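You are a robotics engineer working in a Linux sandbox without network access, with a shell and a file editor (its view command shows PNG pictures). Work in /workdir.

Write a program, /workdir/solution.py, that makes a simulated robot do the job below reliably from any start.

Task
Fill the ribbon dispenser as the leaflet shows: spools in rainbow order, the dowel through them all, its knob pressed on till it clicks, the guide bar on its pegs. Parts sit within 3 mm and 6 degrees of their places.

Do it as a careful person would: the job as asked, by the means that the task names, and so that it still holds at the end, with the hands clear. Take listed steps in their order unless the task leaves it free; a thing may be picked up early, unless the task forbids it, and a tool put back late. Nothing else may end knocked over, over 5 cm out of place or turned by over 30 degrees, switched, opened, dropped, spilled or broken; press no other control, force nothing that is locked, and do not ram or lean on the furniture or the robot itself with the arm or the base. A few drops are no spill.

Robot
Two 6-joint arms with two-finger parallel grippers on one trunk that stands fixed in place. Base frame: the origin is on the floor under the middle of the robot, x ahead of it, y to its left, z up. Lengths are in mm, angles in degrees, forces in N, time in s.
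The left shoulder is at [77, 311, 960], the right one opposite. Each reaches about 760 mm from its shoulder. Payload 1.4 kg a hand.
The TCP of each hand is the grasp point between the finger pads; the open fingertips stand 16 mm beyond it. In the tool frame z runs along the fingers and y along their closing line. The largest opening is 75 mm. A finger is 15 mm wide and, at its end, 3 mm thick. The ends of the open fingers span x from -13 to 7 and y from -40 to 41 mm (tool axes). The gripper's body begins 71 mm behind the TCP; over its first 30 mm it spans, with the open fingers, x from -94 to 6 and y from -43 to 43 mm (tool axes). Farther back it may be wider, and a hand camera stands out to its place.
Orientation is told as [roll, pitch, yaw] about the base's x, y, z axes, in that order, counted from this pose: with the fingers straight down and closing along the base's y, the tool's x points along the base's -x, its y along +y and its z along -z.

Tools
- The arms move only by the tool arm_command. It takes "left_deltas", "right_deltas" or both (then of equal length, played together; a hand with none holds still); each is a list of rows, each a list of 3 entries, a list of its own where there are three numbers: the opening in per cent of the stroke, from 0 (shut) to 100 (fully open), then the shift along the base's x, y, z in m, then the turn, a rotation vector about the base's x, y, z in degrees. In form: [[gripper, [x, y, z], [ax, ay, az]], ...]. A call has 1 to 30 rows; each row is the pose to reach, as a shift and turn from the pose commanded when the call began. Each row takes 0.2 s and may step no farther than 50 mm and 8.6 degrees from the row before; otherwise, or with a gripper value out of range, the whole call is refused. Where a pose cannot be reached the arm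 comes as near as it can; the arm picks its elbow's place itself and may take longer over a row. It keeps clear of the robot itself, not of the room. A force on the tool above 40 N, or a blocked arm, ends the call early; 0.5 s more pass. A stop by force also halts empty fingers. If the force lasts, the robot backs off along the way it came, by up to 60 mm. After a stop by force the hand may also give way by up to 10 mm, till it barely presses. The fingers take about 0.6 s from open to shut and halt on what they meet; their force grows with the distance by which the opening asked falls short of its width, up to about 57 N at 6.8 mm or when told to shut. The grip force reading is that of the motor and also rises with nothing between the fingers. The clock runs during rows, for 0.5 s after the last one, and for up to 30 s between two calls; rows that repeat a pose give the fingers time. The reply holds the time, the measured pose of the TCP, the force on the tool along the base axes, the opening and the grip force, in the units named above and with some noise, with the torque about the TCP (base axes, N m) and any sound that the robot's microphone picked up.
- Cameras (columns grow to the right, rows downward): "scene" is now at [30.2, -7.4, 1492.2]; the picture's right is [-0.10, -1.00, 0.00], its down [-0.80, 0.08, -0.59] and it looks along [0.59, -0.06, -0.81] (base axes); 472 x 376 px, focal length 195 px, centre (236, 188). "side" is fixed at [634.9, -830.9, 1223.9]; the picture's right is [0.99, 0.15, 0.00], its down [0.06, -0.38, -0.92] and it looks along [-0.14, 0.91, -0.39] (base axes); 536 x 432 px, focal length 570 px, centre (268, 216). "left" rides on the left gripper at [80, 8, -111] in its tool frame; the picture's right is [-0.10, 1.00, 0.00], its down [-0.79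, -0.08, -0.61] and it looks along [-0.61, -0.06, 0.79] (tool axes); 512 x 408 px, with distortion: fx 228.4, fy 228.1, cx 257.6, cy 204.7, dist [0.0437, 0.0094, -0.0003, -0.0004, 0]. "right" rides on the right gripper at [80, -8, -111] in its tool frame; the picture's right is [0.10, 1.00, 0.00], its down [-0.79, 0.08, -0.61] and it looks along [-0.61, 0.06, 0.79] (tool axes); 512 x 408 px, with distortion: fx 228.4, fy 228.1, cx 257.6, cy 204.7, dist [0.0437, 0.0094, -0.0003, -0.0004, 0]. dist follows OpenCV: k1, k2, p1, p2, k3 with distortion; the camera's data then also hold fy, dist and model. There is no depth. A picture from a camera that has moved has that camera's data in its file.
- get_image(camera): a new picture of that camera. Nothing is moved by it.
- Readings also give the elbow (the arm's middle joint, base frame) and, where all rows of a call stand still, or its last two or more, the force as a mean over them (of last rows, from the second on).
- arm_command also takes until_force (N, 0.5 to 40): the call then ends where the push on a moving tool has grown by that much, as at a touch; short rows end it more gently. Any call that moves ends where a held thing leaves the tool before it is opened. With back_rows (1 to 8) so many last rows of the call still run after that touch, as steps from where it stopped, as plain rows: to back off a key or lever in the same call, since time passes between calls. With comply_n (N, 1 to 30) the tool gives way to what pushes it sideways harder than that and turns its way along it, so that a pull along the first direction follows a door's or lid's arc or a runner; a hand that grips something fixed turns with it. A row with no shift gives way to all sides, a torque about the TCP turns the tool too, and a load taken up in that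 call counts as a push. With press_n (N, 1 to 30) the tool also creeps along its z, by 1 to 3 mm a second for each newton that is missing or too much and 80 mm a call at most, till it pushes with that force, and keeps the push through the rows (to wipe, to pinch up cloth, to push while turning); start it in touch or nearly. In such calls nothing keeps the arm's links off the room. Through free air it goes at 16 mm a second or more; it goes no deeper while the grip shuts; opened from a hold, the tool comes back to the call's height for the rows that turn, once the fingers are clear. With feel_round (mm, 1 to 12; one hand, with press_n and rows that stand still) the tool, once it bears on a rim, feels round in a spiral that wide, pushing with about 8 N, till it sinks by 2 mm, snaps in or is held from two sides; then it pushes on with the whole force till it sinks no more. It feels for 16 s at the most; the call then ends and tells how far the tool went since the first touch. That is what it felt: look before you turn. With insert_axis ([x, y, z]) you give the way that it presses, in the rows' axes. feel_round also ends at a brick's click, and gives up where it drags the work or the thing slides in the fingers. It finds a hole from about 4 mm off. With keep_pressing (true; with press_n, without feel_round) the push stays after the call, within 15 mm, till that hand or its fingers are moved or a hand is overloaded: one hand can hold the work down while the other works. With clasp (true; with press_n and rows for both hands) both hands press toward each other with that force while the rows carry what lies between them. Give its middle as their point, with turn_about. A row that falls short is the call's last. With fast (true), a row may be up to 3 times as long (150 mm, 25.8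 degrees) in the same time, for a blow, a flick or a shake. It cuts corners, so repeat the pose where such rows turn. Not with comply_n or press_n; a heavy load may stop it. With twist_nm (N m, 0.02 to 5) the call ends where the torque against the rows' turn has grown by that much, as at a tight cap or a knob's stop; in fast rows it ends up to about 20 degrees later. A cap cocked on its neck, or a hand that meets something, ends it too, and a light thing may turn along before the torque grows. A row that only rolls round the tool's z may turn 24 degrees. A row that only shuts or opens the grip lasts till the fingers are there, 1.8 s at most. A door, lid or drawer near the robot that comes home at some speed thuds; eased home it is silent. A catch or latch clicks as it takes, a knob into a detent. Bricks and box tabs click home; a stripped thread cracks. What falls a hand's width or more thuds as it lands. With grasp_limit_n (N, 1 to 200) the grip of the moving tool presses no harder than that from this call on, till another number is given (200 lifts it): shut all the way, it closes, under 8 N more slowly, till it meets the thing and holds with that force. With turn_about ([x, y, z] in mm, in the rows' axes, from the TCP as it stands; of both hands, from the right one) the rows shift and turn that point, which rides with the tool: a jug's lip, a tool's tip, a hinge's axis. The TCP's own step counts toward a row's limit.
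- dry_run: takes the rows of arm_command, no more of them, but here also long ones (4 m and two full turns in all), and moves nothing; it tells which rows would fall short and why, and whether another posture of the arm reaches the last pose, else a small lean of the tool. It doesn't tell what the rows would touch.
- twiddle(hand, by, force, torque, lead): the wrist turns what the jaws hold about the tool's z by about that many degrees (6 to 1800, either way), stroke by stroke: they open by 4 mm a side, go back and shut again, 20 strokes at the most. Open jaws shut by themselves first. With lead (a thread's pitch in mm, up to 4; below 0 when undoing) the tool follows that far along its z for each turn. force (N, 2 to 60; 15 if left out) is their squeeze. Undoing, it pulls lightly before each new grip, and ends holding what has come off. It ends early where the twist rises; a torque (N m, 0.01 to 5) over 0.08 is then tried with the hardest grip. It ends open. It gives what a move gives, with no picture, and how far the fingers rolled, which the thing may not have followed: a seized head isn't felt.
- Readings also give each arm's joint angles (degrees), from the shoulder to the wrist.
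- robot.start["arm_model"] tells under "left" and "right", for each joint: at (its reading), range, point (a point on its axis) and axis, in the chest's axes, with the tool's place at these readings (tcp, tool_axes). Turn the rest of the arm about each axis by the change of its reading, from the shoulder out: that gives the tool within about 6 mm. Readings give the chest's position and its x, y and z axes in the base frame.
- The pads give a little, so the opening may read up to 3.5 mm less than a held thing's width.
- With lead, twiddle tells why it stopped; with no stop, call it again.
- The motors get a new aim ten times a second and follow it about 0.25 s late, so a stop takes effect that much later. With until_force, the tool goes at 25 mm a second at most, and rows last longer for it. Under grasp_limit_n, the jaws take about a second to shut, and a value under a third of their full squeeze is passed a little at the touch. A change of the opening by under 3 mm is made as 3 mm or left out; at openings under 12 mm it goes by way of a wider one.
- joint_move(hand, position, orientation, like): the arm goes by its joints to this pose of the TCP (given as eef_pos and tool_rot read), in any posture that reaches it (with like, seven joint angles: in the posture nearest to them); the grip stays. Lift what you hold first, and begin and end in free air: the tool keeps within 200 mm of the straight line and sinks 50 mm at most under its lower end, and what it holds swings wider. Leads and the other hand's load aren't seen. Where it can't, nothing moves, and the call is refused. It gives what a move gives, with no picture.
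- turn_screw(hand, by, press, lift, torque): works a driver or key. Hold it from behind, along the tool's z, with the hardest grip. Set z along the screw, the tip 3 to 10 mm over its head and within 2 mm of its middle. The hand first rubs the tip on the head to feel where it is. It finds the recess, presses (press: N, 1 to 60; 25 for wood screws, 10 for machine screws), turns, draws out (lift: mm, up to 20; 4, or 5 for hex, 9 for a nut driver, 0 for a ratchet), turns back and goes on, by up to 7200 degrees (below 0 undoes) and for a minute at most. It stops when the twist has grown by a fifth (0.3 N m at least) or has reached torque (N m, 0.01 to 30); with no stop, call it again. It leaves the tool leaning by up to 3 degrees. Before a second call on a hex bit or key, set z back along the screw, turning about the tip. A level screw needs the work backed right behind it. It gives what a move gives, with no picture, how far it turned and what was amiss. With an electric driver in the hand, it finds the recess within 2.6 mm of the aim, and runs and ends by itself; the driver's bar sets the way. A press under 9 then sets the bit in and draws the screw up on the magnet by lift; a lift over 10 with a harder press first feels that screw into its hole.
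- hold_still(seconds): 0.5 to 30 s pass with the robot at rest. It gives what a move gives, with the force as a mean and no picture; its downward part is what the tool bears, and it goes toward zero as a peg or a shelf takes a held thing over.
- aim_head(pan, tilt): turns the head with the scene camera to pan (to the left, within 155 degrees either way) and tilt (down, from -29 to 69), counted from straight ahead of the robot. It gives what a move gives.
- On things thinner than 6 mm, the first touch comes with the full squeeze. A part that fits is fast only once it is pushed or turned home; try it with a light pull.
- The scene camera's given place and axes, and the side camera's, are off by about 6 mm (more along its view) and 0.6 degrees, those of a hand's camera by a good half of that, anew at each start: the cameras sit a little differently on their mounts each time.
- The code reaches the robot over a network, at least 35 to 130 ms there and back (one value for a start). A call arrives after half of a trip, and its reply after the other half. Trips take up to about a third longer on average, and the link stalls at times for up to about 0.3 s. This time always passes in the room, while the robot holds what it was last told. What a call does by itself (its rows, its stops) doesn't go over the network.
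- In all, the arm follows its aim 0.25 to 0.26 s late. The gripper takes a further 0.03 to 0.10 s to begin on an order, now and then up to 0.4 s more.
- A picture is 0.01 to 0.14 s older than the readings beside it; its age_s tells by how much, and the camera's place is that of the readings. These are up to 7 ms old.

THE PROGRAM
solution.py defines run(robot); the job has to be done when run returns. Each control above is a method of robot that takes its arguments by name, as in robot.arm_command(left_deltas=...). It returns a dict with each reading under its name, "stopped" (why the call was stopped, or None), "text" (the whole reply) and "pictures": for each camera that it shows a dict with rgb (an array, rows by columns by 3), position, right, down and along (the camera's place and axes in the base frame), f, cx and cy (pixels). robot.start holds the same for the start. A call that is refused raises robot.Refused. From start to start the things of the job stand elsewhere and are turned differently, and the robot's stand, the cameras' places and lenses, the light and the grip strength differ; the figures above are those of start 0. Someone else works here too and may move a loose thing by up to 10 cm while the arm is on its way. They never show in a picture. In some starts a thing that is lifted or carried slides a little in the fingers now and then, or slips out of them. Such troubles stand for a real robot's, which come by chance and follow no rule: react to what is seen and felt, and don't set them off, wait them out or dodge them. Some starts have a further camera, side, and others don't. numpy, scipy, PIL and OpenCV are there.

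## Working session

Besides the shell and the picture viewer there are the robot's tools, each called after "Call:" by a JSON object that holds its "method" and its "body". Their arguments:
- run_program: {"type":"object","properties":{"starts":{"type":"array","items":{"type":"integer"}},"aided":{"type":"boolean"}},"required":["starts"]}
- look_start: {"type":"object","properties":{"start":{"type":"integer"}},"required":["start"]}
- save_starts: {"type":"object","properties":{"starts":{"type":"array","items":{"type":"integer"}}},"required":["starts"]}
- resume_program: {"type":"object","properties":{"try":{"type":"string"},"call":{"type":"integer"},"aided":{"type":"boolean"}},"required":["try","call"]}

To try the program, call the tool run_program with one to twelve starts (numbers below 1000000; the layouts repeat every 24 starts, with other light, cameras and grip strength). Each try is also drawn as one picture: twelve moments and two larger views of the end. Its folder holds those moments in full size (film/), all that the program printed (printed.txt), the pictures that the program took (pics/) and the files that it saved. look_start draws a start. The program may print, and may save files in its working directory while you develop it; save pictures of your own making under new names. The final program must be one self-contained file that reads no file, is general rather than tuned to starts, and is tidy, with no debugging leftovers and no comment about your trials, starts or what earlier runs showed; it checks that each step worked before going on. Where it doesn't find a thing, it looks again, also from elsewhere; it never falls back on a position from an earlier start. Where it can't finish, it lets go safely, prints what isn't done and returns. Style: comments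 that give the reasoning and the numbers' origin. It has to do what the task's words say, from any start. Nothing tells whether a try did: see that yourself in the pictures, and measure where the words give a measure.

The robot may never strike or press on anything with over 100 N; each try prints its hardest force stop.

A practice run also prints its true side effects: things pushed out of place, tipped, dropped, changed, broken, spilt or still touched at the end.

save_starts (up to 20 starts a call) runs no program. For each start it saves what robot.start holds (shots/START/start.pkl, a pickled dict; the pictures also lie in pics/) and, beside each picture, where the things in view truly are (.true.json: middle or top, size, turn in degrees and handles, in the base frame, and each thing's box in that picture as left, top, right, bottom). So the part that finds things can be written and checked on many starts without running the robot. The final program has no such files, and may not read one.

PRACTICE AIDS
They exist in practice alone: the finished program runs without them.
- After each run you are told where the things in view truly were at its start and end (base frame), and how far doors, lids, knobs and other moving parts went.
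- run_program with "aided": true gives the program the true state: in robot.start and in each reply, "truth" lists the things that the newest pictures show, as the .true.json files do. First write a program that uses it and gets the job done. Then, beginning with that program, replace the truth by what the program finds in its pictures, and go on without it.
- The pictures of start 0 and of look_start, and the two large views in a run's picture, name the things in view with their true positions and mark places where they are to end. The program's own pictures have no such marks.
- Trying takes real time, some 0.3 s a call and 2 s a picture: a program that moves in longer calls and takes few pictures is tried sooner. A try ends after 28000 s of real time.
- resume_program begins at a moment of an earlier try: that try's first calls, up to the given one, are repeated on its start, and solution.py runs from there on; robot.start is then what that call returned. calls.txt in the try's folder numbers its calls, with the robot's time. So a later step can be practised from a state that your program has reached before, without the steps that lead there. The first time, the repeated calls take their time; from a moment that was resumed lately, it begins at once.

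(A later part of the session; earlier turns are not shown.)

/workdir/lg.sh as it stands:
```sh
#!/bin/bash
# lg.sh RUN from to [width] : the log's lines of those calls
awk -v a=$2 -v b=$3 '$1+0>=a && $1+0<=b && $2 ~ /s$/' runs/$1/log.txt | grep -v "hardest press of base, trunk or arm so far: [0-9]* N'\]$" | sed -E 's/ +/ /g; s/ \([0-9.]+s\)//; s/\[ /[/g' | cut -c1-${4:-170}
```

View /workdir/runs/016_start18/film.png

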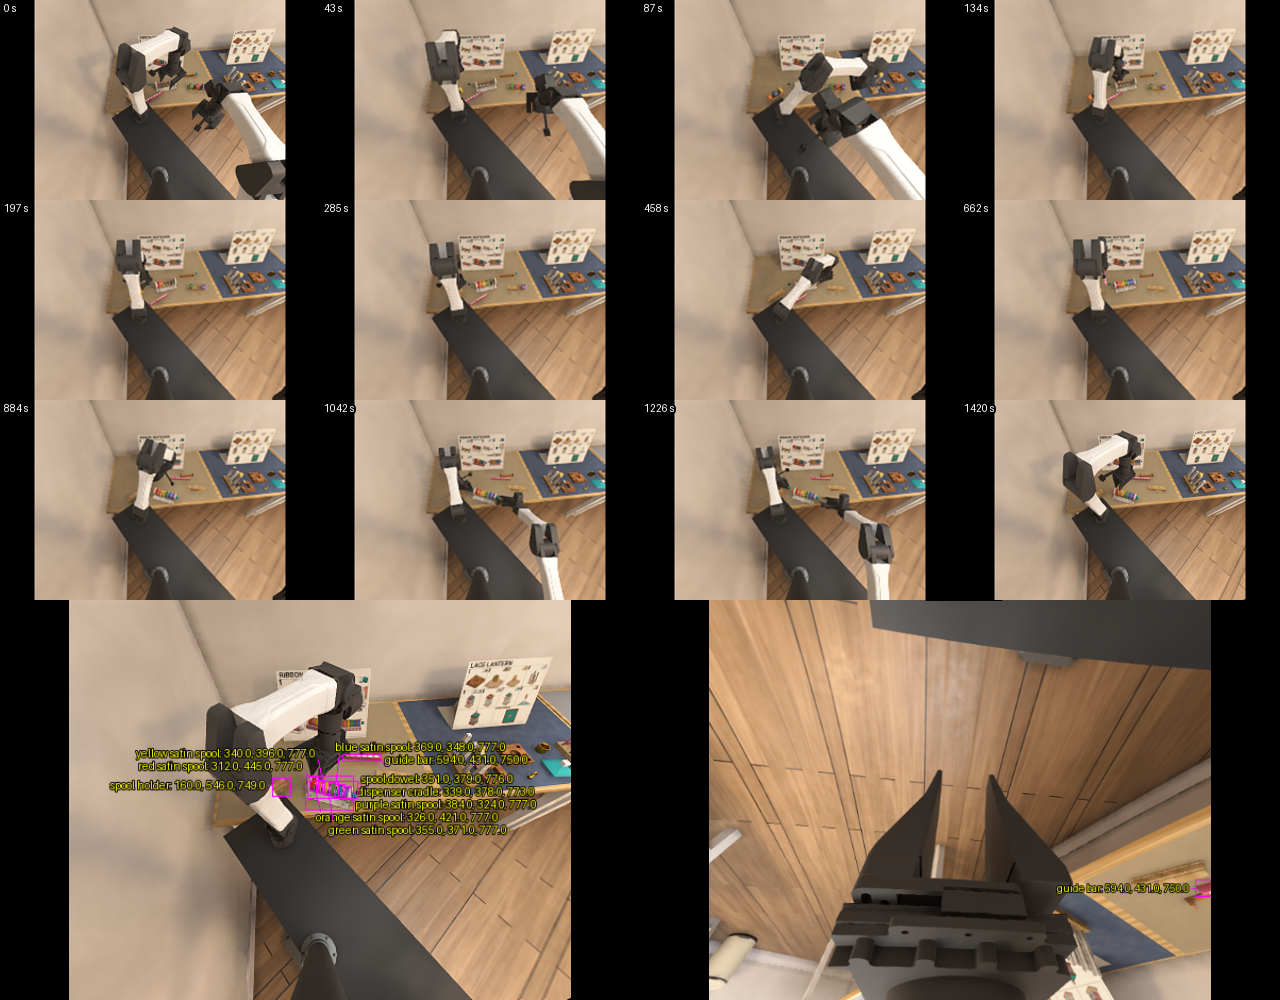

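```bash
cd /workdir; ./lg.sh 016_start18 276 400 170 | grep -v "search \[\|park right"
```

```text
277 643s look#95 l ('bar',) cra 0.88/115, yel 0.91/34, blu 0.71/73, pur 0.59/61, bar 0.77/215
277 643s fetch bar
277 643s close_on left bar 16
277 643s approach left bar
279 646s look#96 l ('bar',) cra 0.86/108, yel 0.81/37, blu 0.79/61, pur 0.75/53, bar 0.78/220
280 650s slide l err [-0.4 0.6 -0.9] 0.6° F [0.4 0.4 0.5]
281 650s look#97 l ('bar',) cra 0.93/108, gre 0.64/50, blu 0.71/52, pur 0.80/40, bar 0.96/180
282 652s slide l err [2. -0.8 0.7] 0.9° F [0.1 -0.2 -0.6]
283 653s set_grip l 0 -> 15.1
284 655s set_down left
285 655s look#98 l ('bar',) cra 0.84/104, yel 0.64/25, blu 0.75/59, pur 0.75/51, bar 0.98/131
288 666s look#99 l ('bar',) bar 0.97/140 !138, kno 1.00/30 !16
289 668s slide l err [-0.9 -0.2 4.3] 0.3° F [-0.1 -1.1 6. ]
291 671s PRINT knob: the left hand was held up 13 mm short
291 671s swing
291 671s set_down left
292 671s look#100 l ('bar',) bar 0.99/140, kno 0.94/16
295 698s look#101 l ('bar',) cra 0.85/150, red 0.72/29, ora 0.78/63, yel 0.61/77, gre 0.69/70, blu 0.71/56, pur 0.88/42, bar 0.79/129 !253
296 701s slide l err [2.7 -0.4 -0. ] 0.6° F [-1. -0.1 0.1]
297 703s slide l err [-2.2 -0. 2.5] 0.3° F [0.4 -0.2 1.3]
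297 703s let_go left 23.1
298 704s set_grip l 23.1 -> 23.0
300 706s look#102 l ('bar',) cra 0.85/151, red 0.62/29, ora 0.86/65, yel 0.75/76 !19, gre 0.54/89, blu 0.67/63, pur 0.80/40, bar 0.77/218
300 706s fetch bar
300 706s close_on left bar 16
300 706s approach left bar
302 710s look#103 l ('bar',) cra 0.88/151, red 0.70/30, ora 0.73/48, yel 0.71/45, gre 0.65/37, blu 0.72/39, pur 0.71/38, bar 0.87/185
303 713s slide l err [-2. -0.2 -0.5] 0.5° F [-0.2 -0.3 0.3]
304 713s look#104 l ('bar',) cra 0.88/133, red 0.65/23, ora 0.85/39, yel 0.75/48, gre 0.64/44, blu 0.78/36, pur 0.77/31, bar 0.76/237
305 716s slide l err [-2.2 -0.5 -0.5] 0.6° F [0.7 -0.5 0.3]
306 717s set_grip l 0 -> 15.1
307 719s set_down left
308 719s look#105 l ('bar',) cra 0.85/154, red 0.76/34, ora 0.77/44, yel 0.76/49, gre 0.66/41, blu 0.84/38, pur 0.72/40, bar 0.88/123
310 725s look#106 l ('bar',) cra 1.00/15, bar 0.95/128 !451
311 727s slide l err [2.8 -1. 4.6] 0.6° F [3.2 -0.9 0.3]
313 730s PRINT knob: the left hand was held up 16 mm short
313 730s swing
313 730s set_down left
314 730s look#107 l ('bar',) bar 0.96/125
316 750s look#108 l ('bar',) cra 0.87/142, red 0.69/35, ora 0.68/40, yel 0.70/46, gre 0.73/41, blu 0.61/41, pur 0.80/35, bar 0.87/134
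317 753s slide l err [-0.7 0.1 -0.1] 0.6° F [0.5 -0.1 -0.1]
318 755s slide l err [-0.3 -0.4 0.7] 0.4° F [-1.2 0.4 4.4]
318 755s let_go left 23.1
319 756s set_grip l 23.1 -> 23.4
321 758s look#109 l ('bar',) cra 0.84/148, red 0.69/35, ora 0.82/49, yel 0.76/50, gre 0.70/43, blu 0.72/40, pur 0.86/36, bar 0.84/166
321 758s fetch bar
321 758s close_on left bar 16
321 758s approach left bar
323 762s look#110 l ('bar',) cra 0.89/148, red 0.64/28, ora 0.77/57, yel 0.65/63, gre 0.68/59, blu 0.79/43, pur 0.86/37, bar 0.82/227
324 766s slide l err [0.2 -1.2 -1. ] 0.1° F [0.4 0. -0.4]
325 766s look#111 l ('bar',) cra 0.89/142, ora 0.55/31, yel 0.58/45, gre 0.70/43, blu 0.90/40, pur 0.87/45, bar 0.82/240
326 769s slide l err [0. -0.3 -1. ] 0.2° F [0.1 0.3 0.5]
327 770s set_grip l 0 -> 15.1
328 772s set_down left
329 772s look#112 l ('bar',) cra 0.88/143, red 0.67/21, ora 0.62/53, yel 0.57/63 !26, gre 0.75/53, blu 0.86/51, pur 0.93/42, bar 0.96/142
332 780s PRINT knob: the left hand was held up 14 mm short
332 780s swing
332 780s set_down left
333 780s look#113 l ('bar',) bar 0.97/146 !197 m:cradle1
336 805s look#114 l ('bar',) cra 0.83/173, red 0.65/34, ora 0.74/46, yel 0.60/45, gre 0.60/45, blu 0.85/34 !16, pur 0.93/30, bar 0.96/140, dow 0.60/15
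337 808s slide l err [-0.2 0.5 -0.1] 0.1° F [0.9 -0.2 -0.8]
338 810s slide l err [-0.2 -0.1 1.2] 0.3° F [-0.7 -0.3 0.4]
338 810s let_go left 23.1
339 811s set_grip l 23.1 -> 23.4
341 813s look#115 l ('bar',) cra 0.85/175, red 0.72/29, ora 0.66/50, yel 0.67/43, gre 0.62/40, blu 0.67/39, pur 0.90/31, bar 0.80/220, dow 0.67/15
341 813s fetch bar
341 813s close_on left bar 16
341 813s approach left bar
343 817s look#116 l ('bar',) cra 0.88/155, red 0.72/39, ora 0.68/50, yel 0.66/53, gre 0.64/47, blu 0.67/43, pur 0.74/38, bar 0.80/193, dow 0.63/19
344 820s slide l err [0.6 -0.9 0.6] 0.3° F [0.1 -0.1 0. ]
345 820s look#117 l ('bar',) cra 0.93/147, red 0.66/32, ora 0.67/39, yel 0.78/36, gre 0.76/37, blu 0.87/39, pur 0.89/36, bar 0.94/161
346 823s slide l err [0.7 -0.7 -0. ] 0.2° F [-0.8 -0.5 0.1]
347 824s set_grip l 0 -> 15.1
348 826s set_down left
349 826s look#118 l ('bar',) cra 0.91/151, red 0.76/38, ora 0.76/45, yel 0.82/39, gre 0.79/42, blu 0.79/42, pur 0.92/37, bar 0.96/105
352 836s look#119 l ('bar',) cra 0.91/125 !39, yel 0.82/17, gre 0.90/31, blu 0.94/31, pur 1.00/19, bar 0.98/101 !74, dow 0.98/49
353 839s slide l err [-0.4 0. -3.6] 0.9° F [1.2 0.6 -0.8]
354 841s slide l err [2.4 0.8 5.2] 0.2° F [3.6 1.8 -1.1]
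354 841s let_go left 23.1
355 842s set_grip l 23.1 -> 23.0
357 844s look#120 l ('bar',) cra 0.97/122, gre 0.96/24, blu 0.92/24, pur 1.00/15, bar 0.79/186, dow 1.00/47
357 844s take_head [(array([[0.97, 0.26, 0. , -135.38],
357 844s close_on left dowel 22
357 844s approach left dowel
360 853s look#121 l ('dowel',) cra 0.96/113 !29, gre 0.89/56, blu 0.68/94, pur 0.90/72, bar 0.96/122 !21, dow 0.83/23
361 856s slide l err [2.4 -1.8 1.1] 0.2° F [0.2 0.1 0.5]
362 856s look#122 l ('dowel',) cra 0.91/111, gre 0.92/52, blu 0.75/85, pur 0.88/76, bar 0.98/109, dow 0.74/19
363 858s slide l err [0.9 -0.7 -0.7] 0.5° F [-1.4 0.5 -1.1]
364 859s set_grip l 0 -> 20.9
365 859s look#123 l ('cradle',) cra 0.83/117, gre 0.62/52, blu 0.82/85, pur 0.75/80, bar 1.00/74, dow 0.53/17
368 867s look#124 l ('cradle',) cra 0.89/114, gre 0.58/60, blu 0.85/85, pur 0.78/72, dow 0.81/16
368 867s let_go left 30.9
369 869s set_grip l 30.9 -> 30.6
371 872s look#125 l ('dowel',) cra 0.96/108, gre 0.59/54, blu 0.80/98, pur 0.75/89, dow 0.87/23
371 872s inspect cradle
371 872s viewpoint l worth 1.81 moves 16 eye [-2.39 29.89 216.6 ]
371 872s viewpoint r worth 0.77 moves 153 eye [65.91 -252.29 181.46]
373 874s look#126 l ('cradle',) cra 0.92/175, red 0.85/40, ora 0.72/95 !18, yel 0.89/65, gre 0.94/62, blu 0.71/79, pur 0.61/62, bar 0.91/199 !16, dow 0.75/16
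373 874s fetch knob ['left']
373 874s close_on left knob 22
373 874s approach left knob
377 885s look#127 l ('knob',) red 0.65/43 !31, ora 0.61/23 !16, kno 0.96/24
378 888s slide l err [-1.9 -1. -0.3] 0.4° F [-0.3 -0.8 0.3]
379 888s look#128 l ('knob',) red 0.76/17, kno 0.81/21
380 890s slide l err [-1.6 -1. -0.5] 0.4° F [-1.1 -1.2 0.5]
381 891s set_grip l 0 -> 20.5
382 893s seat_for knob held [-0. -0. 8.8] axis [0.74 -0. 0.67] seat [-102. 11. 37.]
382 893s approach left cradle
384 898s look#129 l ('cradle',) cra 0.92/116 !18, red 0.74/31, ora 0.75/44, yel 0.87/23, kno 0.92/13
385 900s slide l err [-0.3 -1.3 0.5] 0.2° F [-0.2 0.3 0.4]
386 900s look#130 l ('knob',) cra 0.91/116, red 0.72/32, ora 0.90/40, kno 1.00/10
386 900s viewpoint r worth 0.99 moves 183 eye [66.18 -156.62 134.64]
388 908s look#131 r ('cradle', 'knob') cra 0.97/148, red 0.68/84, ora 0.84/87 !26, yel 0.81/113 !16, gre 0.70/97, blu 0.51/98, pur 0.63/59, bar 0.80/20, dow 0.72/29, kno 
388 908s watch knob out -24.0 org [-0.9 0.7] tip [-0.9 0.7] sd [0.25 0.23 0.42] cradle [328.1 378.1] TRUE [-24.6 -0.3 -0.2]
388 908s take_head ['right'] [] 20.0
388 908s close_on right dowel 22
388 908s approach right dowel
390 913s look#132 r ('dowel',) cra 0.99/70, gre 0.82/38, blu 0.79/47, pur 0.82/39, bar 0.88/78, dow 0.97/30
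391 915s slide r err [2.1 -1.3 -0.8] 0.7° F [-0.2 -1.5 -0.6]
392 915s look#133 r ('dowel',) cra 0.97/68, gre 0.81/32, blu 0.77/48, pur 0.85/52, bar 0.91/82, dow 0.91/35
393 918s slide r err [2.9 -1.5 -1.2] 0.7° F [-2. -0.8 0.5]
394 921s shake r dq [-0.15 0.28 -0.21 0.37 0.11 0.06] [1.5 -1.4 -2.9]
395 924s shake r dq [-0.21 0.34 -0.52 0.85 -0.07 -0.2 ] [1.7 -1.5 -2.9]
396 925s set_grip r 0 -> 20.5
397 925s look#134 r ('cradle',) cra 1.00/72, gre 0.79/33, blu 0.82/61, pur 0.84/57, bar 0.83/81
398 925s look#135 l ('knob',) cra 0.92/116, red 0.89/27, ora 0.81/43 !15, kno 1.00/12
399 928s slide l err [0.3 -1.4 1.1] 0.2° F [-0.7 1. -0.1]
400 928s look#136 l ('knob', 'cradle') cra 0.91/120, red 0.80/30, ora 0.74/50, yel 0.80/20, kno 1.00/12
```

```bash
cd /workdir; export OMP_NUM_THREADS=1; cat v.py | head -40; python3 v.py 016_start18 85,86,92,99,106,113,119,120 4 0.75
```

```text
"""v.py run look,look,... [cols] [scale] : overlays of the logged looks"""
from core import *
def looks(run): return pickle.load(open(glob.glob(f'runs/{run}*/looks.pkl')[0],'rb'))
def load(L,when='after'):
    w=World.__new__(World); vars(w).update(copy.deepcopy(L[when]))
    p=Picture(L['hand'],dict(rgb=cv2.imdecode(L['png'],1),f=1,cx=0,cy=0)); p.matrix,p.dist=L['matrix'],L['dist']
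    return w,p
def overlay(L,S=2,when='after'):
    w,p=load(L,when); w.develop(p); return draw(w,p,S,False)
if __name__=='__main__':
    LL=looks(sys.argv[1]); ims=[]
    for k in sys.argv[2].split(','):
        raw=k.endswith('r'); k=int(k.rstrip('r'))
        im=cv2.resize(cv2.imdecode(LL[k]['png'],1)[...,::-1],None,fx=2,fy=2,interpolation=cv2.INTER_CUBIC) if raw else overlay(LL[k])
        if len(sys.argv)>5:
            x,y,s=map(int,sys.argv[5].split(',')); im=cv2.resize(im[2*y:2*y+int(1.6*s),2*x:2*x+2*s],(1024,816),interpolation=cv2.INTER_CUBIC)
        im=np.ascontiguousarray(im); cv2.putText(im,str(k),(8,36),0,1.2,(0,255,255),2); ims.append(im)
    mont(ims,'pics/g.png',int(sys.argv[3]) if len(sys.argv)>3 else 2,float(sys.argv[4]) if len(sys.argv)>4 else 1.5)
```

View /workdir/pics/g.png

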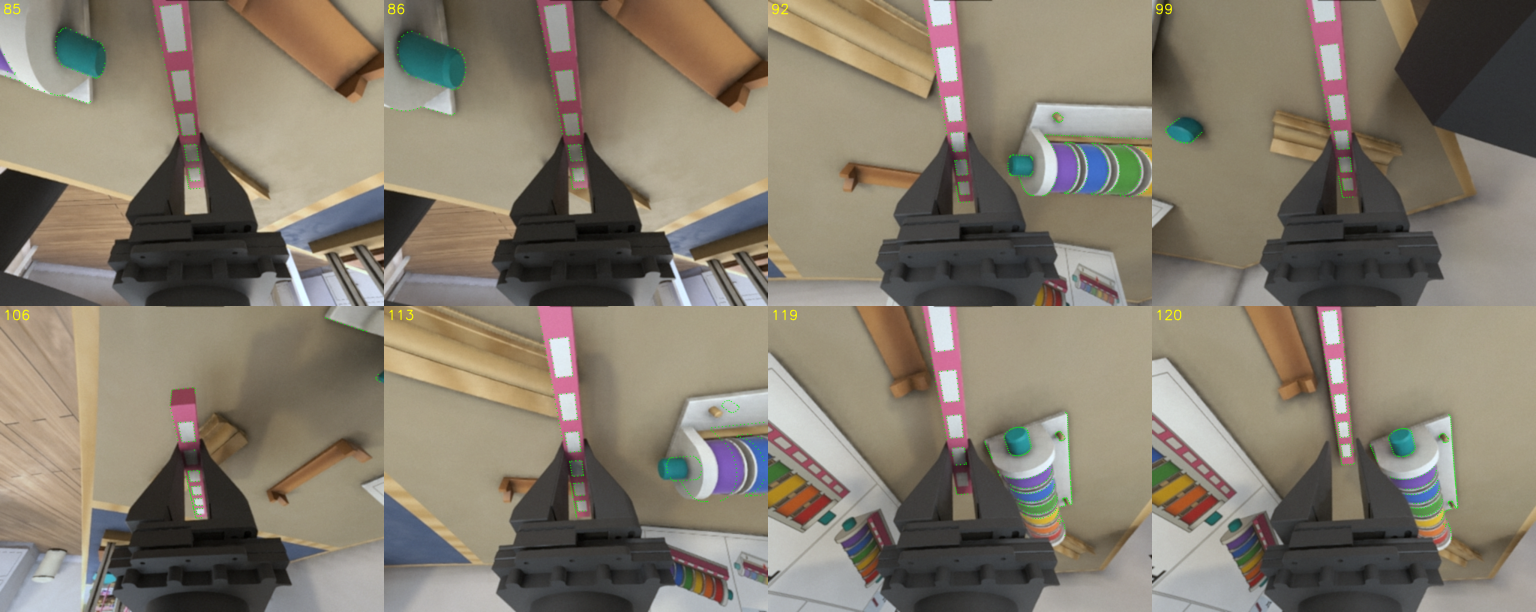

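```bash
cd /workdir; sed -n 120,243p s/b_shapes.py
```

```text
        result = np.zeros(points.shape[:-1]) + within
        low, high = self.corners.min(0), self.corners.max(0)
        near = (np.abs(points - (low + high) / 2) - (high - low) / 2).max(-1) < within
        if near.any():
            points = points[near]
            result[near] = np.min([result[near]] + [solid.distance(points) for solid in self.solids], 0)
        return result


def cast(eye, rays, scene):
    """The depth, paint and owner's name of what each ray meets; scene maps names to (shape, pose)."""
    depth = (TABLE_Z - eye[2]) / np.minimum(rays[:, 2], -1e-3)
    paint, owner = np.zeros(len(rays), int), np.full(len(rays), 'table', object)
    mean = unit(rays.mean(0))
    spread = angle(rays, mean).max()
    for name, (shape, T) in scene.items():
        start, ways = apply(inv(T), eye), rays @ T[:3, :3]
        for solid in shape.solids:
            sight = solid.middle - start
            far = norm(sight)
            if far > solid.size and angle(sight, mean @ T[:3, :3]) > spread + np.degrees(np.arcsin(solid.size / far)):
                continue
            near = np.flatnonzero(far ** 2 - (ways @ sight) ** 2 < solid.size ** 2)
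            reached = solid.depth(start, ways[near])
            first = reached < depth[near]
            depth[near[first]], paint[near[first]], owner[near[first]] = reached[first], solid.paint, name
    return depth, paint, owner


# The kit's sizes were measured in close pictures from many sides. The cradle's frame lies on the
# table under its middle; x runs along the dowel to the viewer's right, y away from the pegs.
# Spools, dowel and knob have their axes along x; the dowel's origin is the middle of its head.
BORE = np.array([0, 11, 37.2])  # the line through the holes of the cradle's two end plates
PLATE = (82, 92)  # inner and outer face of an end plate
DOWEL_TIP = -206.0


def cradle_shape():
    shape = Shape().box('white', (-92, 92), (-45, 45), (0, 8)).trough('wood', 82, (9.9, 9.8), (22.8, 20), 11, 8)
    for side in (-1, 1):
        faces = side * np.array(PLATE)
        shape.box('white', faces, (-19, 41), (8, BORE[2])).cylinder('white', 30, faces, BORE)
        shape.cylinder('hole', 5.5, faces + side * np.array([-0.05, 0.05]), BORE)
        shape.cylinder('wood', 3, (8, 17.7), (70 * side, -35, 0), Z)
    for x in range(-56, 57, 28):
        ridge = [(-2, 8), (2, 8), (2, 26.2), (0, 28.6), (-2, 26.2)]
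        shape.hull('wood', [(x + dx, y, z) for y in (-9, 31) for dx, z in ridge])
    return shape


def spool_shape(colour):
    shape = Shape().cylinder(colour, 26, (-9.55, 9.55))
    for side in (-1, 1):
        shape.cylinder('white', 27, (side * 9.55, side * 11.1))
        for layer, (paint, radius) in enumerate([(colour, 20.65), ('white', 12.1), (colour, 7.1)], 1):
            shape.cylinder(paint, radius, (side * 11.1, side * (11.1 + 0.02 * layer)))
    return shape


def head_shape():
    """The knob and the dowel's head: 22 across, 20 long, with broken edges."""
    return Shape().cylinder('teal', 11, (-9, 9)).cylinder('teal', 10, (-9.9, 9.9))


def bar_shape():
    shape = Shape().box('pink', (-92, 92), (-8, 8), (-10, 10))
    for x in range(-70, 71, 28):
        shape.box('white', (x - 9.1, x + 9.1), (-5.1, 5.1), (9.98, 10.05))
    return shape


def rest_shape():
    """The dowel's rest, in the frame of the dowel that lies on it."""
    shape = Shape().box('teak', (-166, -36), (-16, 16), (-19, -14))
    for x, side in itertools.product((-161, -41), (-1, 1)):
        profile = [(0, -14), (16, -14), (16, 2.6), (8, 2.6), (0, -5.4)]
        shape.hull('teak', [(x + dx, side * y, z) for dx in (-5, 5) for y, z in profile])
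    return shape


SHAPES = {'cradle': cradle_shape(), **{colour: spool_shape(colour) for colour in RAINBOW}, 'bar': bar_shape(),
          'dowel': head_shape().cylinder('beech', 5, (-194, -9.9)).cylinder('beech', 4, (DOWEL_TIP, -194)),
          'knob': head_shape().cylinder('hole', 4, (9.9, 9.95))}
# What a part first lies in, in that part's frame: a spool's share of its holder, the dowel's rest.
HOLDER = Shape().box('wood', (-26, 26), (-26, 26), (-34, -31)).trough('wood', 26, (6.8, -31), (22.4, -16), 0, -32)
BEDS = {**{colour: HOLDER for colour in RAINBOW}, 'dowel': rest_shape()}
PLATFORM = Shape().box('black', (-90, 162), (-440, 440), (797, 860))  # the slab that carries the arms

# Where the leaflet puts each part, in the cradle's frame. A spool lies 0.8 mm below the plates' holes.
HOMES = {**{colour: shift(BORE + [28 * i - 70, 0, -0.8]) for i, colour in enumerate(RAINBOW)},
         'dowel': shift(BORE + 102 * X), 'knob': shift(BORE - 102 * X), 'bar': shift([0, -35, 18])}

# A finger is a wedge. At each z of the tool: its back edge, its front edge (x) and its thickness.
FINGER = np.array([[16, -7, 2, 2.0], [9, -13, 6.5, 3], [0, -19.5, 6.5, 4.5], [-20, -32, 6.5, 9], [-46, -52, 6.5, 21],
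                   [-68, -92, 6.5, 21]])
# Its outline as the hand's own camera sees it: x, y beyond the inner face, z.
FINGER_OUTLINE = np.array([[-44.2, 0, -40], [-31.6, 0, -20], [-19.3, 0, 0], [-10.3, 0, 10], [-7, 0.3, 15.6], [2, 1.2, 18.3],
                           [6.5, 1.7, 10], [6.5, 3.2, 0], [6.5, 7.7, -20], [6.5, 19.7, -46]])
STROKE = 75.0


@functools.lru_cache(maxsize=100)
def gripper_shape(opening):
    shape = Shape().box('black', (-94, 8), (-45, 45), (-101, -68)).cylinder('black', 32, (-200, -101), (-44, 0, 0), Z)
    for side, levels in itertools.product((-1, 1), zip(FINGER, FINGER[1:])):
        shape.hull('black', [(x, side * (opening / 2 + y), z) for z, back, front, thick in levels
                             for x in (back, front) for y in (0, thick)])
    return shape.box('black', (-20, 98), (-22, 22), (-150, -112))


@functools.lru_cache(maxsize=100)
def gripper_balls(opening):
    """Points with radii (the fourth column) that cover the gripper, closest at the fingertips."""
    balls = []
    for z in (16, 12, 8, 3, -3, -10, -20, -32, -46, -66):
        back, front, thick = (np.interp(-z, -FINGER[:, 0], FINGER[:, i]) for i in (1, 2, 3))
        for x in np.linspace(back, front, 3 if z > 5 else 4):
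            balls += [(x, side * (opening / 2 + y), z, 0) for side in (-1, 1) for y in (0, thick)]
    balls += [(x, y, -80, 16) for x in (-80, -56, -32, -8) for y in (-30, 0, 30)]
    balls += itertools.product((-93, 5), (-42, 42), (-72, -100), [5])  # the body's corners, with room for a degree or two
    balls += [(-44, 0, z, 40) for z in (-115, -166)] + [(x, 0, -135, 10) for x in (10, 35, 60)]
    return np.array(balls + [(86, 0, -122, 28)])
```

```bash
cd /workdir; sed -n 1,250p s/d_world.py
```

```text
# ---------------------------------------------------------------------------------------- world

# The ways in which a part can lie: a turn from its own frame, its middle's height over the table,
# how unsure that height and its tilt are, and the headings worth trying.
LIES = {'cradle': [((0, 0, 0), 0, 0.05, 0.02, range(0, 360, 30))],
        'spool': [((0, 0, 0), 34, 0.7, 0.7, range(0, 180, 30)), ((0, 0, 0), 29, 4, 3, range(0, 180, 30)), ((0, 90, 0), 11.1, 2, 3, [0])],
        'bar': [((0, 0, 0), 10, 0.2, 0.2, range(0, 180, 20)), ((90, 0, 0), 8, 0.5, 0.5, range(0, 360, 20))],
        'dowel': [((0, 0, 0), 19, 1.5, 0.5, range(0, 360, 15)), ((0, -2, 0), 11, 1.5, 1, range(0, 360, 15))],
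        'knob': [((0, 90, 0), 10, 0.3, 0.5, [0]), ((0, -90, 0), 10, 0.3, 0.5, [0]), ((0, 0, 0), 11, 0.5, 1, range(0, 360, 45))]}
# The paint that gives a part away, and the least and most of it (mm2) that one view shows.
MARKS = {'cradle': ('white', 1200, 22000), 'bar': ('pink', 600, 7000), 'dowel': ('teal', 120, 900), 'knob': ('teal', 120, 900),
         **{colour: (colour, 250, 3500) for colour in RAINBOW}}
# An arm's errors, with the spread expected of each. The task gives 2 to 6 degrees for the whole arm
# and some 3 mm for a camera, more along its view. Sag is in degrees per N m; the slack of a joint
# follows its last direction ('slack') or its load ('hang'); 'drift' is what is left at one posture.
ARM_ERRORS = {'offset': [2.5] * 6, 'foot': [5, 5, 5, 0.7, 0.7, 0.01], 'sag': [0.01, 0.08, 0.3, 0.6, 1, 1],
              'slack': [0.15, 0.05, 0.08, 0.08, 0.1, 0.1], 'hang': [0.01, 0.01, 0.05, 0.15, 0.15, 0.15],
              'mount': [2, 2, 5, 0.5, 0.5, 0.5], 'drift': [0.08] * 6}


def kind(name):
    return 'spool' if name in RAINBOW else name


def spread(mm, degrees):
    return np.diag(np.r_[np.broadcast_to(mm, 3), np.broadcast_to(degrees, 3)] ** 2.0)


def along(T, covariance):
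    """A pose's covariance, from the base's axes to its own."""
    axes = np.kron(np.eye(2), T[:3, :3])
    return axes.T @ covariance @ axes


def fewest(name):
    """The least number of edge points that counts as a sight of a part; a knob between the fingers shows few."""
    return 10 if name == 'knob' else 14


class Sighting:
    """A part's pose in a camera's frame, the information that the picture holds on it (in the part's
    own axes), the share of its edges that were found, and how many were looked for."""

    def __init__(self, place, information, pull, share, count):
        self.place, self.information, self.pull, self.share, self.count = place, information, pull, share, count


class World:
    """A Kalman filter over both arms' errors and the poses of all parts."""

    def __init__(self, tools):
        blocks = [(hand, error) for hand in SIDE for error in ARM_ERRORS] + list(SHAPES)
        self.at = {block: slice(6 * i, 6 * i + 6) for i, block in enumerate(blocks)}
        self.x = np.zeros(6 * len(blocks))
        self.P = np.diag(np.r_[np.ravel(list(ARM_ERRORS.values()) * 2), np.zeros(6 * len(SHAPES))] ** 2)
        self.q = {hand: joints_at(hand, tools[hand]) for hand in SIDE}
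        self.way = {hand: np.zeros(6) for hand in SIDE}  # which way each joint last went, -1 to 1
        self.opening = {hand: STROKE for hand in SIDE}
        self.casts = {hand: [] for hand in SIDE}
        self.parts = {}  # name: (what it rides on: 'table', 'cradle' or a hand, its pose there before corrections)
        self.beds = {}  # name: the pose of its holder or rest, once the part has left it
        self.bedded = set()
        self.misses = dict.fromkeys(SHAPES, 0)  # pictures in a row that should have shown the part and did not
        self.random = np.random.default_rng(0)

    # Where things are.

    def joint_errors(self, hand, q, way, x):
        offset, sag, slack, hang, drift = (x[..., self.at[hand, name]] for name in ('offset', 'sag', 'slack', 'hang', 'drift'))
        loads = joint_loads(hand, q)
        return offset + sag * loads + slack * way + hang * np.tanh(loads / 0.05) + drift

    def foot(self, hand, x):
        return shift(FOOT[hand]) @ twist(x[..., self.at[hand, 'foot']]) @ shift(-FOOT[hand])

    def tool(self, hand, x=None, q=None):
        """Where the tool truly is, now or at the readings q."""
        x, q = self.x if x is None else x, self.q[hand] if q is None else q
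        return self.foot(hand, x) @ tool_at(hand, q + self.joint_errors(hand, q, self.way[hand], x))

    def readings_for(self, hand, T, way=0):
        """The joint readings at which the tool truly has the pose T."""
        q = true = joints_at(hand, inv(self.foot(hand, self.x)) @ T)
        for _ in range(2):
            q = true - self.joint_errors(hand, q, way, self.x)
        return q

    def lens(self, hand, x=None):
        """The camera's pose in the tool's frame."""
        return LENS[hand] @ twist((self.x if x is None else x)[..., self.at[hand, 'mount']])

    def camera(self, hand, x=None):
        return self.tool(hand, x) @ self.lens(hand, x)

    def pose(self, name, x=None):
        if name == 'table':
            return np.eye(4)
        if name in SIDE:
            return self.tool(name, x)
        carrier, place = self.parts[name]
        return self.pose(carrier, x) @ place @ twist((self.x if x is None else x)[..., self.at[name]])

    def between(self, one, two):
        return inv(self.pose(one)) @ self.pose(two)

    def carrier(self, name):
        return self.parts[name][0] if name in self.parts else None

    def load(self, hand):
        return next((name for name in self.parts if self.carrier(name) == hand), None)

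    def gripper(self, hand):
        return gripper_shape(round(self.opening[hand]))

    def scene(self):
        scene = {name: (SHAPES[name], self.pose(name)) for name in self.parts if self.knows(name)}
        scene.update({name + ' bed': (BEDS[name], T) for name, T in self.beds.items()})
        scene.update({name + ' bed': (BEDS[name], self.pose(name)) for name in self.bedded})
        scene.update({hand: (self.gripper(hand), self.tool(hand)) for hand in SIDE}, platform=(PLATFORM, np.eye(4)))
        return scene

    # What happens to them.

    def put(self, name, carrier, T, covariance):
        """From now on the part rides on the carrier, and starts from the pose T (base frame)."""
        if name in self.bedded and carrier != 'table':
            self.beds[name] = self.pose(name)
        self.bedded.discard(name)
        at = self.at[name]
        self.x[at], self.P[at], self.P[:, at] = 0, 0, 0
        self.parts[name], self.misses[name] = (carrier, inv(self.pose(carrier)) @ T), 0
        self.add_doubt(name, covariance)

    def add_doubt(self, name, covariance):
        # A round part's turn about its own axis can't be seen and doesn't matter.
        free = np.array([1, 1, 1, name in ('cradle', 'bar'), 1, 1], float)
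        self.P[self.at[name], self.at[name]] += covariance * np.outer(free, free)

    def nudge(self, name, mm, degrees):
        """The part may have moved by so much; on the table or between two pads it can only slide and spin."""
        if self.carrier(name) == 'table':
            self.add_doubt(name, along(self.pose(name), spread([mm, mm, 0], [0, 0, degrees])))
        elif self.carrier(name) in SIDE:
            self.add_doubt(name, along(self.parts[name][1], spread([mm, mm / 20, mm], [degrees / 20, degrees, degrees / 20])))
        else:
            self.add_doubt(name, spread(mm, degrees))

    def knows(self, name):
        return name in self.parts and self.misses[name] < 2

    def lose(self, name):
        """The part is not where it was thought to be. That place is kept as a hint for the search."""
        if name != 'cradle':
            self.put(name, 'table', self.pose(name), spread(30, 30))
        self.misses[name] = 2

    def arm_moved(self, hand, q, way):
        """What was learnt of the drift fades as the joints go on: half of it in some 10 degrees."""
        at, kept = self.at[hand, 'drift'], np.exp(-norm(q - self.q[hand]) / 30 - np.abs(way - self.way[hand]) / 8)
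        self.x[at] *= kept
        self.P[at] *= kept[:, None]
        self.P[:, at] *= kept
        self.P[at, at] += np.diag((1 - kept ** 2) * np.square(ARM_ERRORS['drift']))
        self.q[hand], self.way[hand] = q, way

    # Learning from a picture.

    def linearise(self, place):
        """A pose that is given as a function of the state, and how the state moves it along its own axes."""
        places = place(self.x + np.vstack([np.zeros_like(self.x), 1e-4 * np.eye(len(self.x))]))
        return places[0], twist_of(inv(places[0]) @ places[1:]).T / 1e-4

    def doubt(self, place):
        """The covariance of the position of such a pose."""
        J = self.linearise(place)[1][:3]
        return J @ self.P @ J.T

    def pin(self, place, within):
        """Learns that such a pose lies at the origin, to within so many mm along each axis."""
        now, J = self.linearise(place)
        J = now[:3, :3] @ J[:3]
        gain = self.P @ J.T @ np.linalg.inv(J @ self.P @ J.T + np.diag(np.square(within)))
        kept = np.eye(len(self.x)) - gain @ J
        self.x, self.P = self.x - gain @ now[:3, 3], kept @ self.P @ kept.T + gain * np.square(within) @ gain.T

    def in_camera(self, hand, name):
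        return self.linearise(lambda x: inv(self.camera(hand, x)) @ self.pose(name, x))

    def learn(self, hand, name, sighting):
        """The iterated Kalman update. Returns the new state and covariance, and the surprise (chi square)."""
        before, place = self.x, sighting.place
        # However many edges agree, the model and the lens are only good to this much.
        far, size = norm(place[:3, 3]), np.ptp(SHAPES[name].corners, axis=0).max() if name in SHAPES else 75
        floor, ray = spread(0.1 + 0.0005 * far, (5 + 0.03 * far) / size), np.r_[unit(inv(place)[:3, 3]), 0, 0, 0]
        capped = np.linalg.inv(np.eye(6) + sighting.information @ (floor + np.outer(ray, ray) * (0.2 * far / size) ** 2))
        information, pull = capped @ sighting.information, capped @ sighting.pull
        for _ in range(4):
            now, J = self.in_camera(hand, name)
            off = twist_of(inv(place) @ now) + J @ (before - self.x)
            gain = np.linalg.inv(np.eye(6) + information @ J @ self.P @ J.T)
            force = pull + information @ off
            change = self.P @ J.T @ gain @ force
            settled, self.x = np.abs(before - change - self.x).max() < 0.05, before - change
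            if settled:
                break
        surprise = force @ np.linalg.solve(information + 1e-3 * np.eye(6), gain @ force)
        covariance = self.P - self.P @ J.T @ gain @ information @ J @ self.P
        after, self.x = self.x, before
        return after, (covariance + covariance.T) / 2, surprise

    def fit(self, picture, place, prior, points, targets, normals, width, biases):
        """Moves a pose, within its prior (mean, covariance), till its edge points lie on their targets.
        Each column of `biases` is an error that the edges may share, in pixels."""
        mean, stiffness = prior[0], np.linalg.inv(prior[1] + 1e-6 * np.eye(6))
        for last in (False, False, False, True):
            offs = [((picture.project(apply(place, points + d)) - targets) * normals).sum(1) for d in (0, *0.01 * np.eye(3))]
            slope = (np.transpose(offs[1:]) - offs[0][:, None]) / 0.01
            rows = np.c_[slope, np.radians(np.cross(points, slope))]
            weight = 1 / (1 + (offs[0] / width) ** 2) / 0.4 ** 2  # an edge is found to 0.4 pixels
            shared = biases.T * weight
            weighted = rows.T * weight - (shared @ rows).T @ np.linalg.solve(shared @ biases + np.eye(len(shared)), shared)
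            information, pull = weighted @ rows, weighted @ offs[0]
            if last:
                return place, information, pull, offs[0]
            place = place @ twist(-np.linalg.solve(information + stiffness, pull + stiffness @ twist_of(inv(mean) @ place)))

    def scene_as_if(self, hand, name, place):
        """The camera's pose and the scene, with the state bent as little as puts the part at that place."""
        before = self.x
        self.x = self.learn(hand, name, Sighting(place, 1e4 * np.eye(6), np.zeros(6), 0, 0))[0]
        camera, scene = self.camera(hand), self.scene()
        self.x = before
        scene[name] = (SHAPES[name], camera @ place)
        return camera, scene

    def probes(self, picture, name, camera, scene):
        """The part's edge points that the picture should show between two different paints: the points,
        their directions, the two paints, and for a silhouette the side on which the part ends."""
        place = inv(camera) @ scene[name][1]
        points, directions = SHAPES[name].outline(inv(place)[:3, 3])
        uv, normal = picture.across(apply(place, points), directions @ place[:3, :3].T)
        # Edges on the table are left out: the shadow there makes a part look larger.
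        keep = np.flatnonzero(picture.sees(apply(place, points)) & (apply(scene[name][1], points)[:, 2] > TABLE_Z + 2))
        keep = keep[np.unique(np.c_[uv[keep] // 2, np.abs(normal[keep, 0]) > 0.7], axis=0, return_index=True)[1]]
        points, directions, uv, normal = points[keep], directions[keep], uv[keep], normal[keep]
        if not len(keep):
            return points, directions, keep, keep, keep
        rays = picture.rays(np.vstack([uv + pixels * normal for pixels in (-1.6, -0.4, 0.4, 1.6)])) @ camera[:3, :3].T
        depth, paint, owner = (values.reshape(4, -1) for values in cast(camera[:3, 3], rays, scene))
        steps = norm(np.diff(CHROMA[paint], axis=0))
```

```bash
cd /workdir; sed -n 251,470p s/d_world.py
```

```text
        keep = (steps[[0, 2]].max(0) < 0.35 * steps[1]) & (paint != PAINT['black']).all(0)
        keep &= (depth[1:3].min(0) > norm(apply(place, points)) - 4) & (owner[1:3] == name).any(0)
        outward = np.where((owner[1] != owner[2]), np.where(owner[1] == name, 1, -1), np.trunc(np.clip((depth[2] - depth[1]) / 4, -1, 1)))
        return points[keep], directions[keep], paint[1, keep], paint[2, keep], outward[keep]

    def sight(self, picture, name, place, prior):
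        """Fits the part's edges, starting from a place that is right to a few pixels."""
        for reach in (4, 2):
            points, directions, before, after, outward = self.probes(picture, name, *self.scene_as_if(picture.hand, name, place))
            if len(points) < 10:
                return Sighting(place, np.zeros((6, 6)), np.zeros(6), 0, len(points))
            # A strong colour bleeds into a weak one and a bright part into its ground, by some 0.2 pixels;
            # and the part may be 0.1 mm stouter or slimmer than its model.
            biases = np.c_[0.2 * np.sign(norm(CHROMA[before]) - norm(CHROMA[after])), 0.15 * outward,
                           0.1 * outward * picture.matrix[0, 0] / apply(place, points)[:, 2]]
            for reach in (reach, reach - 0.5):
                uv, normal = picture.across(apply(place, points), directions @ place[:3, :3].T)
                offset, found = picture.paint_edges(uv, normal, before, after, reach)
                place, information, pull, offs = self.fit(picture, place, prior, points[found], (uv + offset[:, None] * normal)[found],
                                                          normal[found], reach / 3, biases[found])
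        return Sighting(place, information, pull, (np.abs(offs) < 0.9).sum() / len(points), len(points))

    def match_colours(self, picture, name, place, covariance, scene, rounds=(400, 150, 150, 100)):
        """Draws places from a prior, ever nearer to those where the part's colours and the mat around it
        fit the picture. Returns the best place and its misfit."""
        camera = scene[name][1] @ inv(place)
        box = picture.project(apply(place, SHAPES[name].corners))
        pitch = max(1.0, np.sqrt(np.prod(np.minimum(np.ptp(box, axis=0), 300) + 12) / 2000))
        uv = picture.grid(pitch, box.min(0) - 6, box.max(0) + 6)
        if uv.size < 50:
            return place, 1
        rays = picture.rays(uv)
        depth, paint, owner = cast(camera[:3, 3], rays @ camera[:3, :3].T, {key: scene[key] for key in scene if key not in SIDE})
        own = np.isin(owner, [key for key in scene if name in (key, self.carrier(key))])
        near = cv2.dilate(own.reshape(uv.shape[:2]).astype(np.uint8), np.ones((2 * int(4 / pitch) + 3,) * 2)).ravel() > 0
        if own.sum() < 10:
            return place, 1
        depth = np.where(own, depth, np.median(depth[own]))
        # The lens blurs neighbouring paints into each other, so there the colour is less certain.
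        crisp = CHROMA[paint].reshape(*uv.shape[:2], 2)
        mixed, squares = (cv2.GaussianBlur(values, (0, 0), max(1.1 / pitch, 0.5)).reshape(-1, 2) for values in (crisp, crisp ** 2))
        room = 0.4 * np.sqrt(np.abs(squares - mixed ** 2).sum(1))
        groups = [own & (paint == p) for p in np.unique(paint[own])] + [near & ~own]
        picked = np.concatenate([self.random.choice(np.flatnonzero(group), int(np.clip(250 * group.sum() / near.sum(), 10, 70)))
                                 for group in groups if group.sum() > 3])
        points = apply(inv(place), rays[picked] * depth[picked, None])
        root, best, width = np.linalg.cholesky(covariance + 1e-6 * np.eye(6)), np.zeros((1, 6)), 1.2
        for count in rounds:
            draws = np.vstack([best, best[self.random.integers(len(best), size=count)] + width * self.random.normal(size=(count, 6))])
            misfit = picture.misfit(picture.project(apply(place @ twist(draws @ root.T), points)), mixed[picked], room[picked]).mean(1)
            order = np.argsort(misfit + 0.002 * norm(draws) ** 2)
            best, width = draws[order[:6]], width / 2.7
        return place @ twist(root @ best[0]), misfit[order[0]]

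    def expected(self, hand, name):
        """The part's place in the camera's frame and its covariance, with room for a nudge."""
        place, J = self.in_camera(hand, name)
        return place, J @ self.P @ J.T + spread(0.5, 60 / np.ptp(SHAPES[name].corners, axis=0).max())

    def accept(self, hand, name, sighting):
        x, P, surprise = self.learn(hand, name, sighting)
        if surprise > 25:
            self.nudge(name, 3, 3)
            x, P, surprise = self.learn(hand, name, sighting)
        self.x, self.P = x, P

    def follow(self, picture, name):
        """Looks for a part about where it should be."""
        place, covariance = prior = self.expected(picture.hand, name)
        corners = SHAPES[name].corners
        if picture.sees(apply(place, corners)).sum() < 3 or norm(place[:3, 3]) > 750:
            return Sighting(place, None, None, 0, 0)
        draws = twist(self.random.multivariate_normal(np.zeros(6), covariance, 20))
        if np.median(norm(picture.project(apply(place @ draws, corners)) - picture.project(apply(place, corners)))) > 2.5:
            place = self.match_colours(picture, name, place, covariance, self.scene())[0]
        return self.sight(picture, name, place, prior)

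    def fork(self):
        world = copy.copy(self)
        for field in ('x', 'P', 'q', 'opening', 'parts', 'beds', 'bedded', 'misses'):
            setattr(world, field, getattr(self, field).copy())
        return world

    def follow_further(self, picture, name, poor, by=0):
        """The part fits poorly where it should be. Has it been pushed, has it slid in the fingers, or is it
        so far further along its length?"""
        world, (carrier, place) = self.fork(), self.parts[name]
        world.parts[name] = carrier, place @ shift(by * X)
        world.nudge(name, *((3, 2) if by else (6, 8)))
        sighting = world.follow(picture, name)
        if sighting.count < fewest(name) or sighting.share <= max(poor.share + 0.12, 0.5):
            return poor
        self.P, self.parts = world.P, world.parts
        return sighting

    def suppose(self, name, lie, T):
        """A copy of the world in which the part lies in that way, near T or anywhere else on the table."""
        world = self.fork()
        mm, degrees = LIES[kind(name)][lie][2:4]
        world.put(name, 'table', T, along(T, spread([150, 150, mm], [degrees, degrees, 30])))
        if lie == 0 and name in BEDS and name not in self.beds:
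            world.bedded.add(name)
        return world

    def guesses(self, picture, name, lies):
        """The part laid on each patch of its paint, in each way: misfit, lie, place and its covariance."""
        (paint, least, most), camera = MARKS[name], self.camera(picture.hand)
        own = [name, *([name + ' bed'] if name in self.bedded else [])]
        others = {key: value for key, value in self.scene().items() if key not in own and self.carrier(key) != name}
        for middle, area in zip(*picture.blobs(paint)):
            sight = picture.rays(middle)[0]
            ray = camera[:3, :3] @ sight
            far = (TABLE_Z + 20 - camera[2, 3]) / min(ray[2], -1e-3)
            if not (0 < far < 650 and ray[2] < -0.35 and least < area * (far / picture.matrix[0, 0]) ** 2 * sight[2] ** 3 < most):
                continue
            rays = picture.rays(middle + 3 * np.array([[0, 0], [1, 1], [1, -1], [-1, 1], [-1, -1]])) @ camera[:3, :3].T
            _, seen, owner = cast(camera[:3, 3], rays, others)
            if ((seen == PAINT[paint]) & (owner != 'knob')).sum() > 2 or area < 20:
                continue
            for lie in lies:
                rotation, height, _, _, headings = LIES[kind(name)][lie]
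                where = camera[:3, 3] + ray * (TABLE_Z + max(height, 10) - camera[2, 3]) / ray[2]
                T = turn(rotation, [*where[:2], TABLE_Z + height])
                world = self.suppose(name, lie, T)
                near = {key: value for key, value in others.items() if norm(value[1][:3, 3] - where) < 90 and key != 'knob'}
                group = {key: (shape, inv(T) @ place) for key, (shape, place) in world.scene().items() if key not in others}
                # What the patch tells: the part is about on its ray, and has about the heading tried.
                spin = np.outer(Z, Z) / (0.6 * (headings[-1] - headings[len(headings) - 2]) + 0.1) ** 2
                told = np.block([[(np.eye(3) - np.outer(ray, ray)) / {'cradle': 25, 'bar': 20, 'spool': 9}.get(kind(name), 3) ** 2, 0 * spin], [0 * spin, spin]])
                doubt = np.linalg.inv(np.linalg.inv(along(inv(T), world.expected(picture.hand, name)[1])) + told)
                for heading in headings:
                    T = pose(turn(heading * Z)[:3, :3] @ turn(rotation)[:3, :3], T[:3, 3])
                    scene = {key: (shape, T @ place) for key, (shape, place) in group.items()}
                    place, misfit = self.match_colours(picture, name, inv(camera) @ T, along(T, doubt), {**near, **scene}, (80, 40))
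                    yield misfit + 0.03 * lie, lie, T, place, along(T, doubt)

    def discover(self, picture, name, lies):
        """Looks for a part anywhere on the table."""
        best, score = None, 0.6
        for misfit, lie, T, place, doubt in sorted(self.guesses(picture, name, lies), key=lambda guess: guess[0])[:3]:
            if misfit > 0.6:
                break
            world = self.suppose(name, lie, T)
            for share in (0.5, 0.1):
                scene = world.scene_as_if(picture.hand, name, place)[1]
                place, misfit = self.match_colours(picture, name, place, share * doubt, scene, (150, 100, 80))
            sighting = world.sight(picture, name, place, world.expected(picture.hand, name))
            if misfit < 0.33 and sighting.count >= {'knob': 14, 'spool': 25}.get(kind(name), 50) and sighting.share > 0.6 and sighting.share + 0.4 - misfit > score:
                best, score = (world, sighting), sighting.share + 0.4 - misfit
        if best:
            vars(self).update(vars(best[0]))
            self.accept(picture.hand, name, best[1])
            # From afar the dowel's head passes for the knob.
            if name == 'dowel' and self.knows('knob') and norm(self.between('dowel', 'knob')[:3, 3]) < 20:
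                self.lose('knob')
        return bool(best)

    def fit_fingers(self, picture):
        """The outline of the open fingers tells how the camera sits on the hand."""
        a, b = FINGER_OUTLINE[:-1], FINGER_OUTLINE[1:]
        points = np.vstack([a + (b - a) * t for t in (0.2, 0.5, 0.8)]) + self.opening[picture.hand] / 2 * Y
        points, directions = np.vstack([points, points * [1, -1, 1]]), np.tile(unit(b - a), (3, 1))
        directions = np.vstack([directions, directions * [-1, 1, -1]])
        place, J = self.in_camera(picture.hand, picture.hand)
        prior = place, J @ self.P @ J.T + spread(0.3, 0.2)
        for reach in (10, 6, 3, 2):
            uv, normal = picture.across(apply(place, points), directions @ place[:3, :3].T)
            offset, found = picture.finger_edges(uv, normal, reach)
            place, information, pull, offs = self.fit(picture, place, prior, points[found], (uv + offset[:, None] * normal)[found],
                                                      normal[found], reach / 3, np.zeros((found.sum(), 1)))
        if (np.abs(offs) < 0.9).sum() > 0.75 * len(points):
            # The outline's own errors are the same in every picture, so each counts for little.
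            self.x, self.P, _ = self.learn(picture.hand, picture.hand, Sighting(place, information / 4, pull / 4, 1, len(offs)))
            return True
        return False

    def develop(self, picture):
        """Marks what the gripper hides, and takes the camera's colour cast from its black."""
        hand, uv = picture.hand, picture.grid(3)
        lens = self.lens(hand)
        seen = cast(lens[:3, 3] + 2000 * Z, picture.rays(uv) @ lens[:3, :3].T, {hand: (self.gripper(hand), shift(2000 * Z))})[2]
        gripper = (seen == hand).reshape(uv.shape[:2]).astype(np.uint8)
        inner, outer = (change(gripper, np.ones((size, size))).repeat(3, 0).repeat(3, 1)[:picture.size[1], :picture.size[0]] > 0
                        for change, size in ((cv2.erode, 3), (cv2.dilate, 9)))
        black = np.median(picture.rgb[inner], 0) + 0.5
        self.casts[hand].append(black / black.mean())
        picture.balance(GRIPPER_TINT / np.mean(self.casts[hand], 0), black.mean(), inner, outer)

    def study(self, picture, wanted=()):
        """Learns all that a picture shows, and returns the names of the parts that it was sure of.
        Those that are wanted are also looked for in the ways in which a fallen part may lie."""
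        hand, seen = picture.hand, set()
        if not self.load(hand) and self.opening[hand] > 30:
            self.fit_fingers(picture)
        self.develop(picture)
        for name in filter(self.knows, SHAPES):
            self.nudge(name, 0.05, 0.03)
            sighting = self.follow(picture, name)
            if sighting.count >= fewest(name) and sighting.share < 0.7 and (name in wanted or self.carrier(name) in SIDE):
                sighting = self.follow_further(picture, name, sighting)
            for by in (-28, 28):  # the bar's labels repeat, so its fit may be off by one of them
                if name == 'bar' and self.carrier(name) == 'table' and sighting.count >= 50 and sighting.share < 0.85:
                    sighting = self.follow_further(picture, name, sighting, by)
            if sighting.count >= fewest(name) and sighting.share > 0.5:
                self.accept(hand, name, sighting)
                self.misses[name] = 0
                seen.add(name)
            elif sighting.count >= 25 and sighting.share < 0.35 and self.carrier(name) == 'table':
                self.misses[name] += 1
        for name in SHAPES:
            if name not in seen and self.carrier(name) not in SIDE and (name in wanted or self.misses[name] or name not in self.parts):
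                if self.discover(picture, name, range(len(LIES[kind(name)]) if name in wanted else 1)):
                    seen.add(name)
        return seen
```

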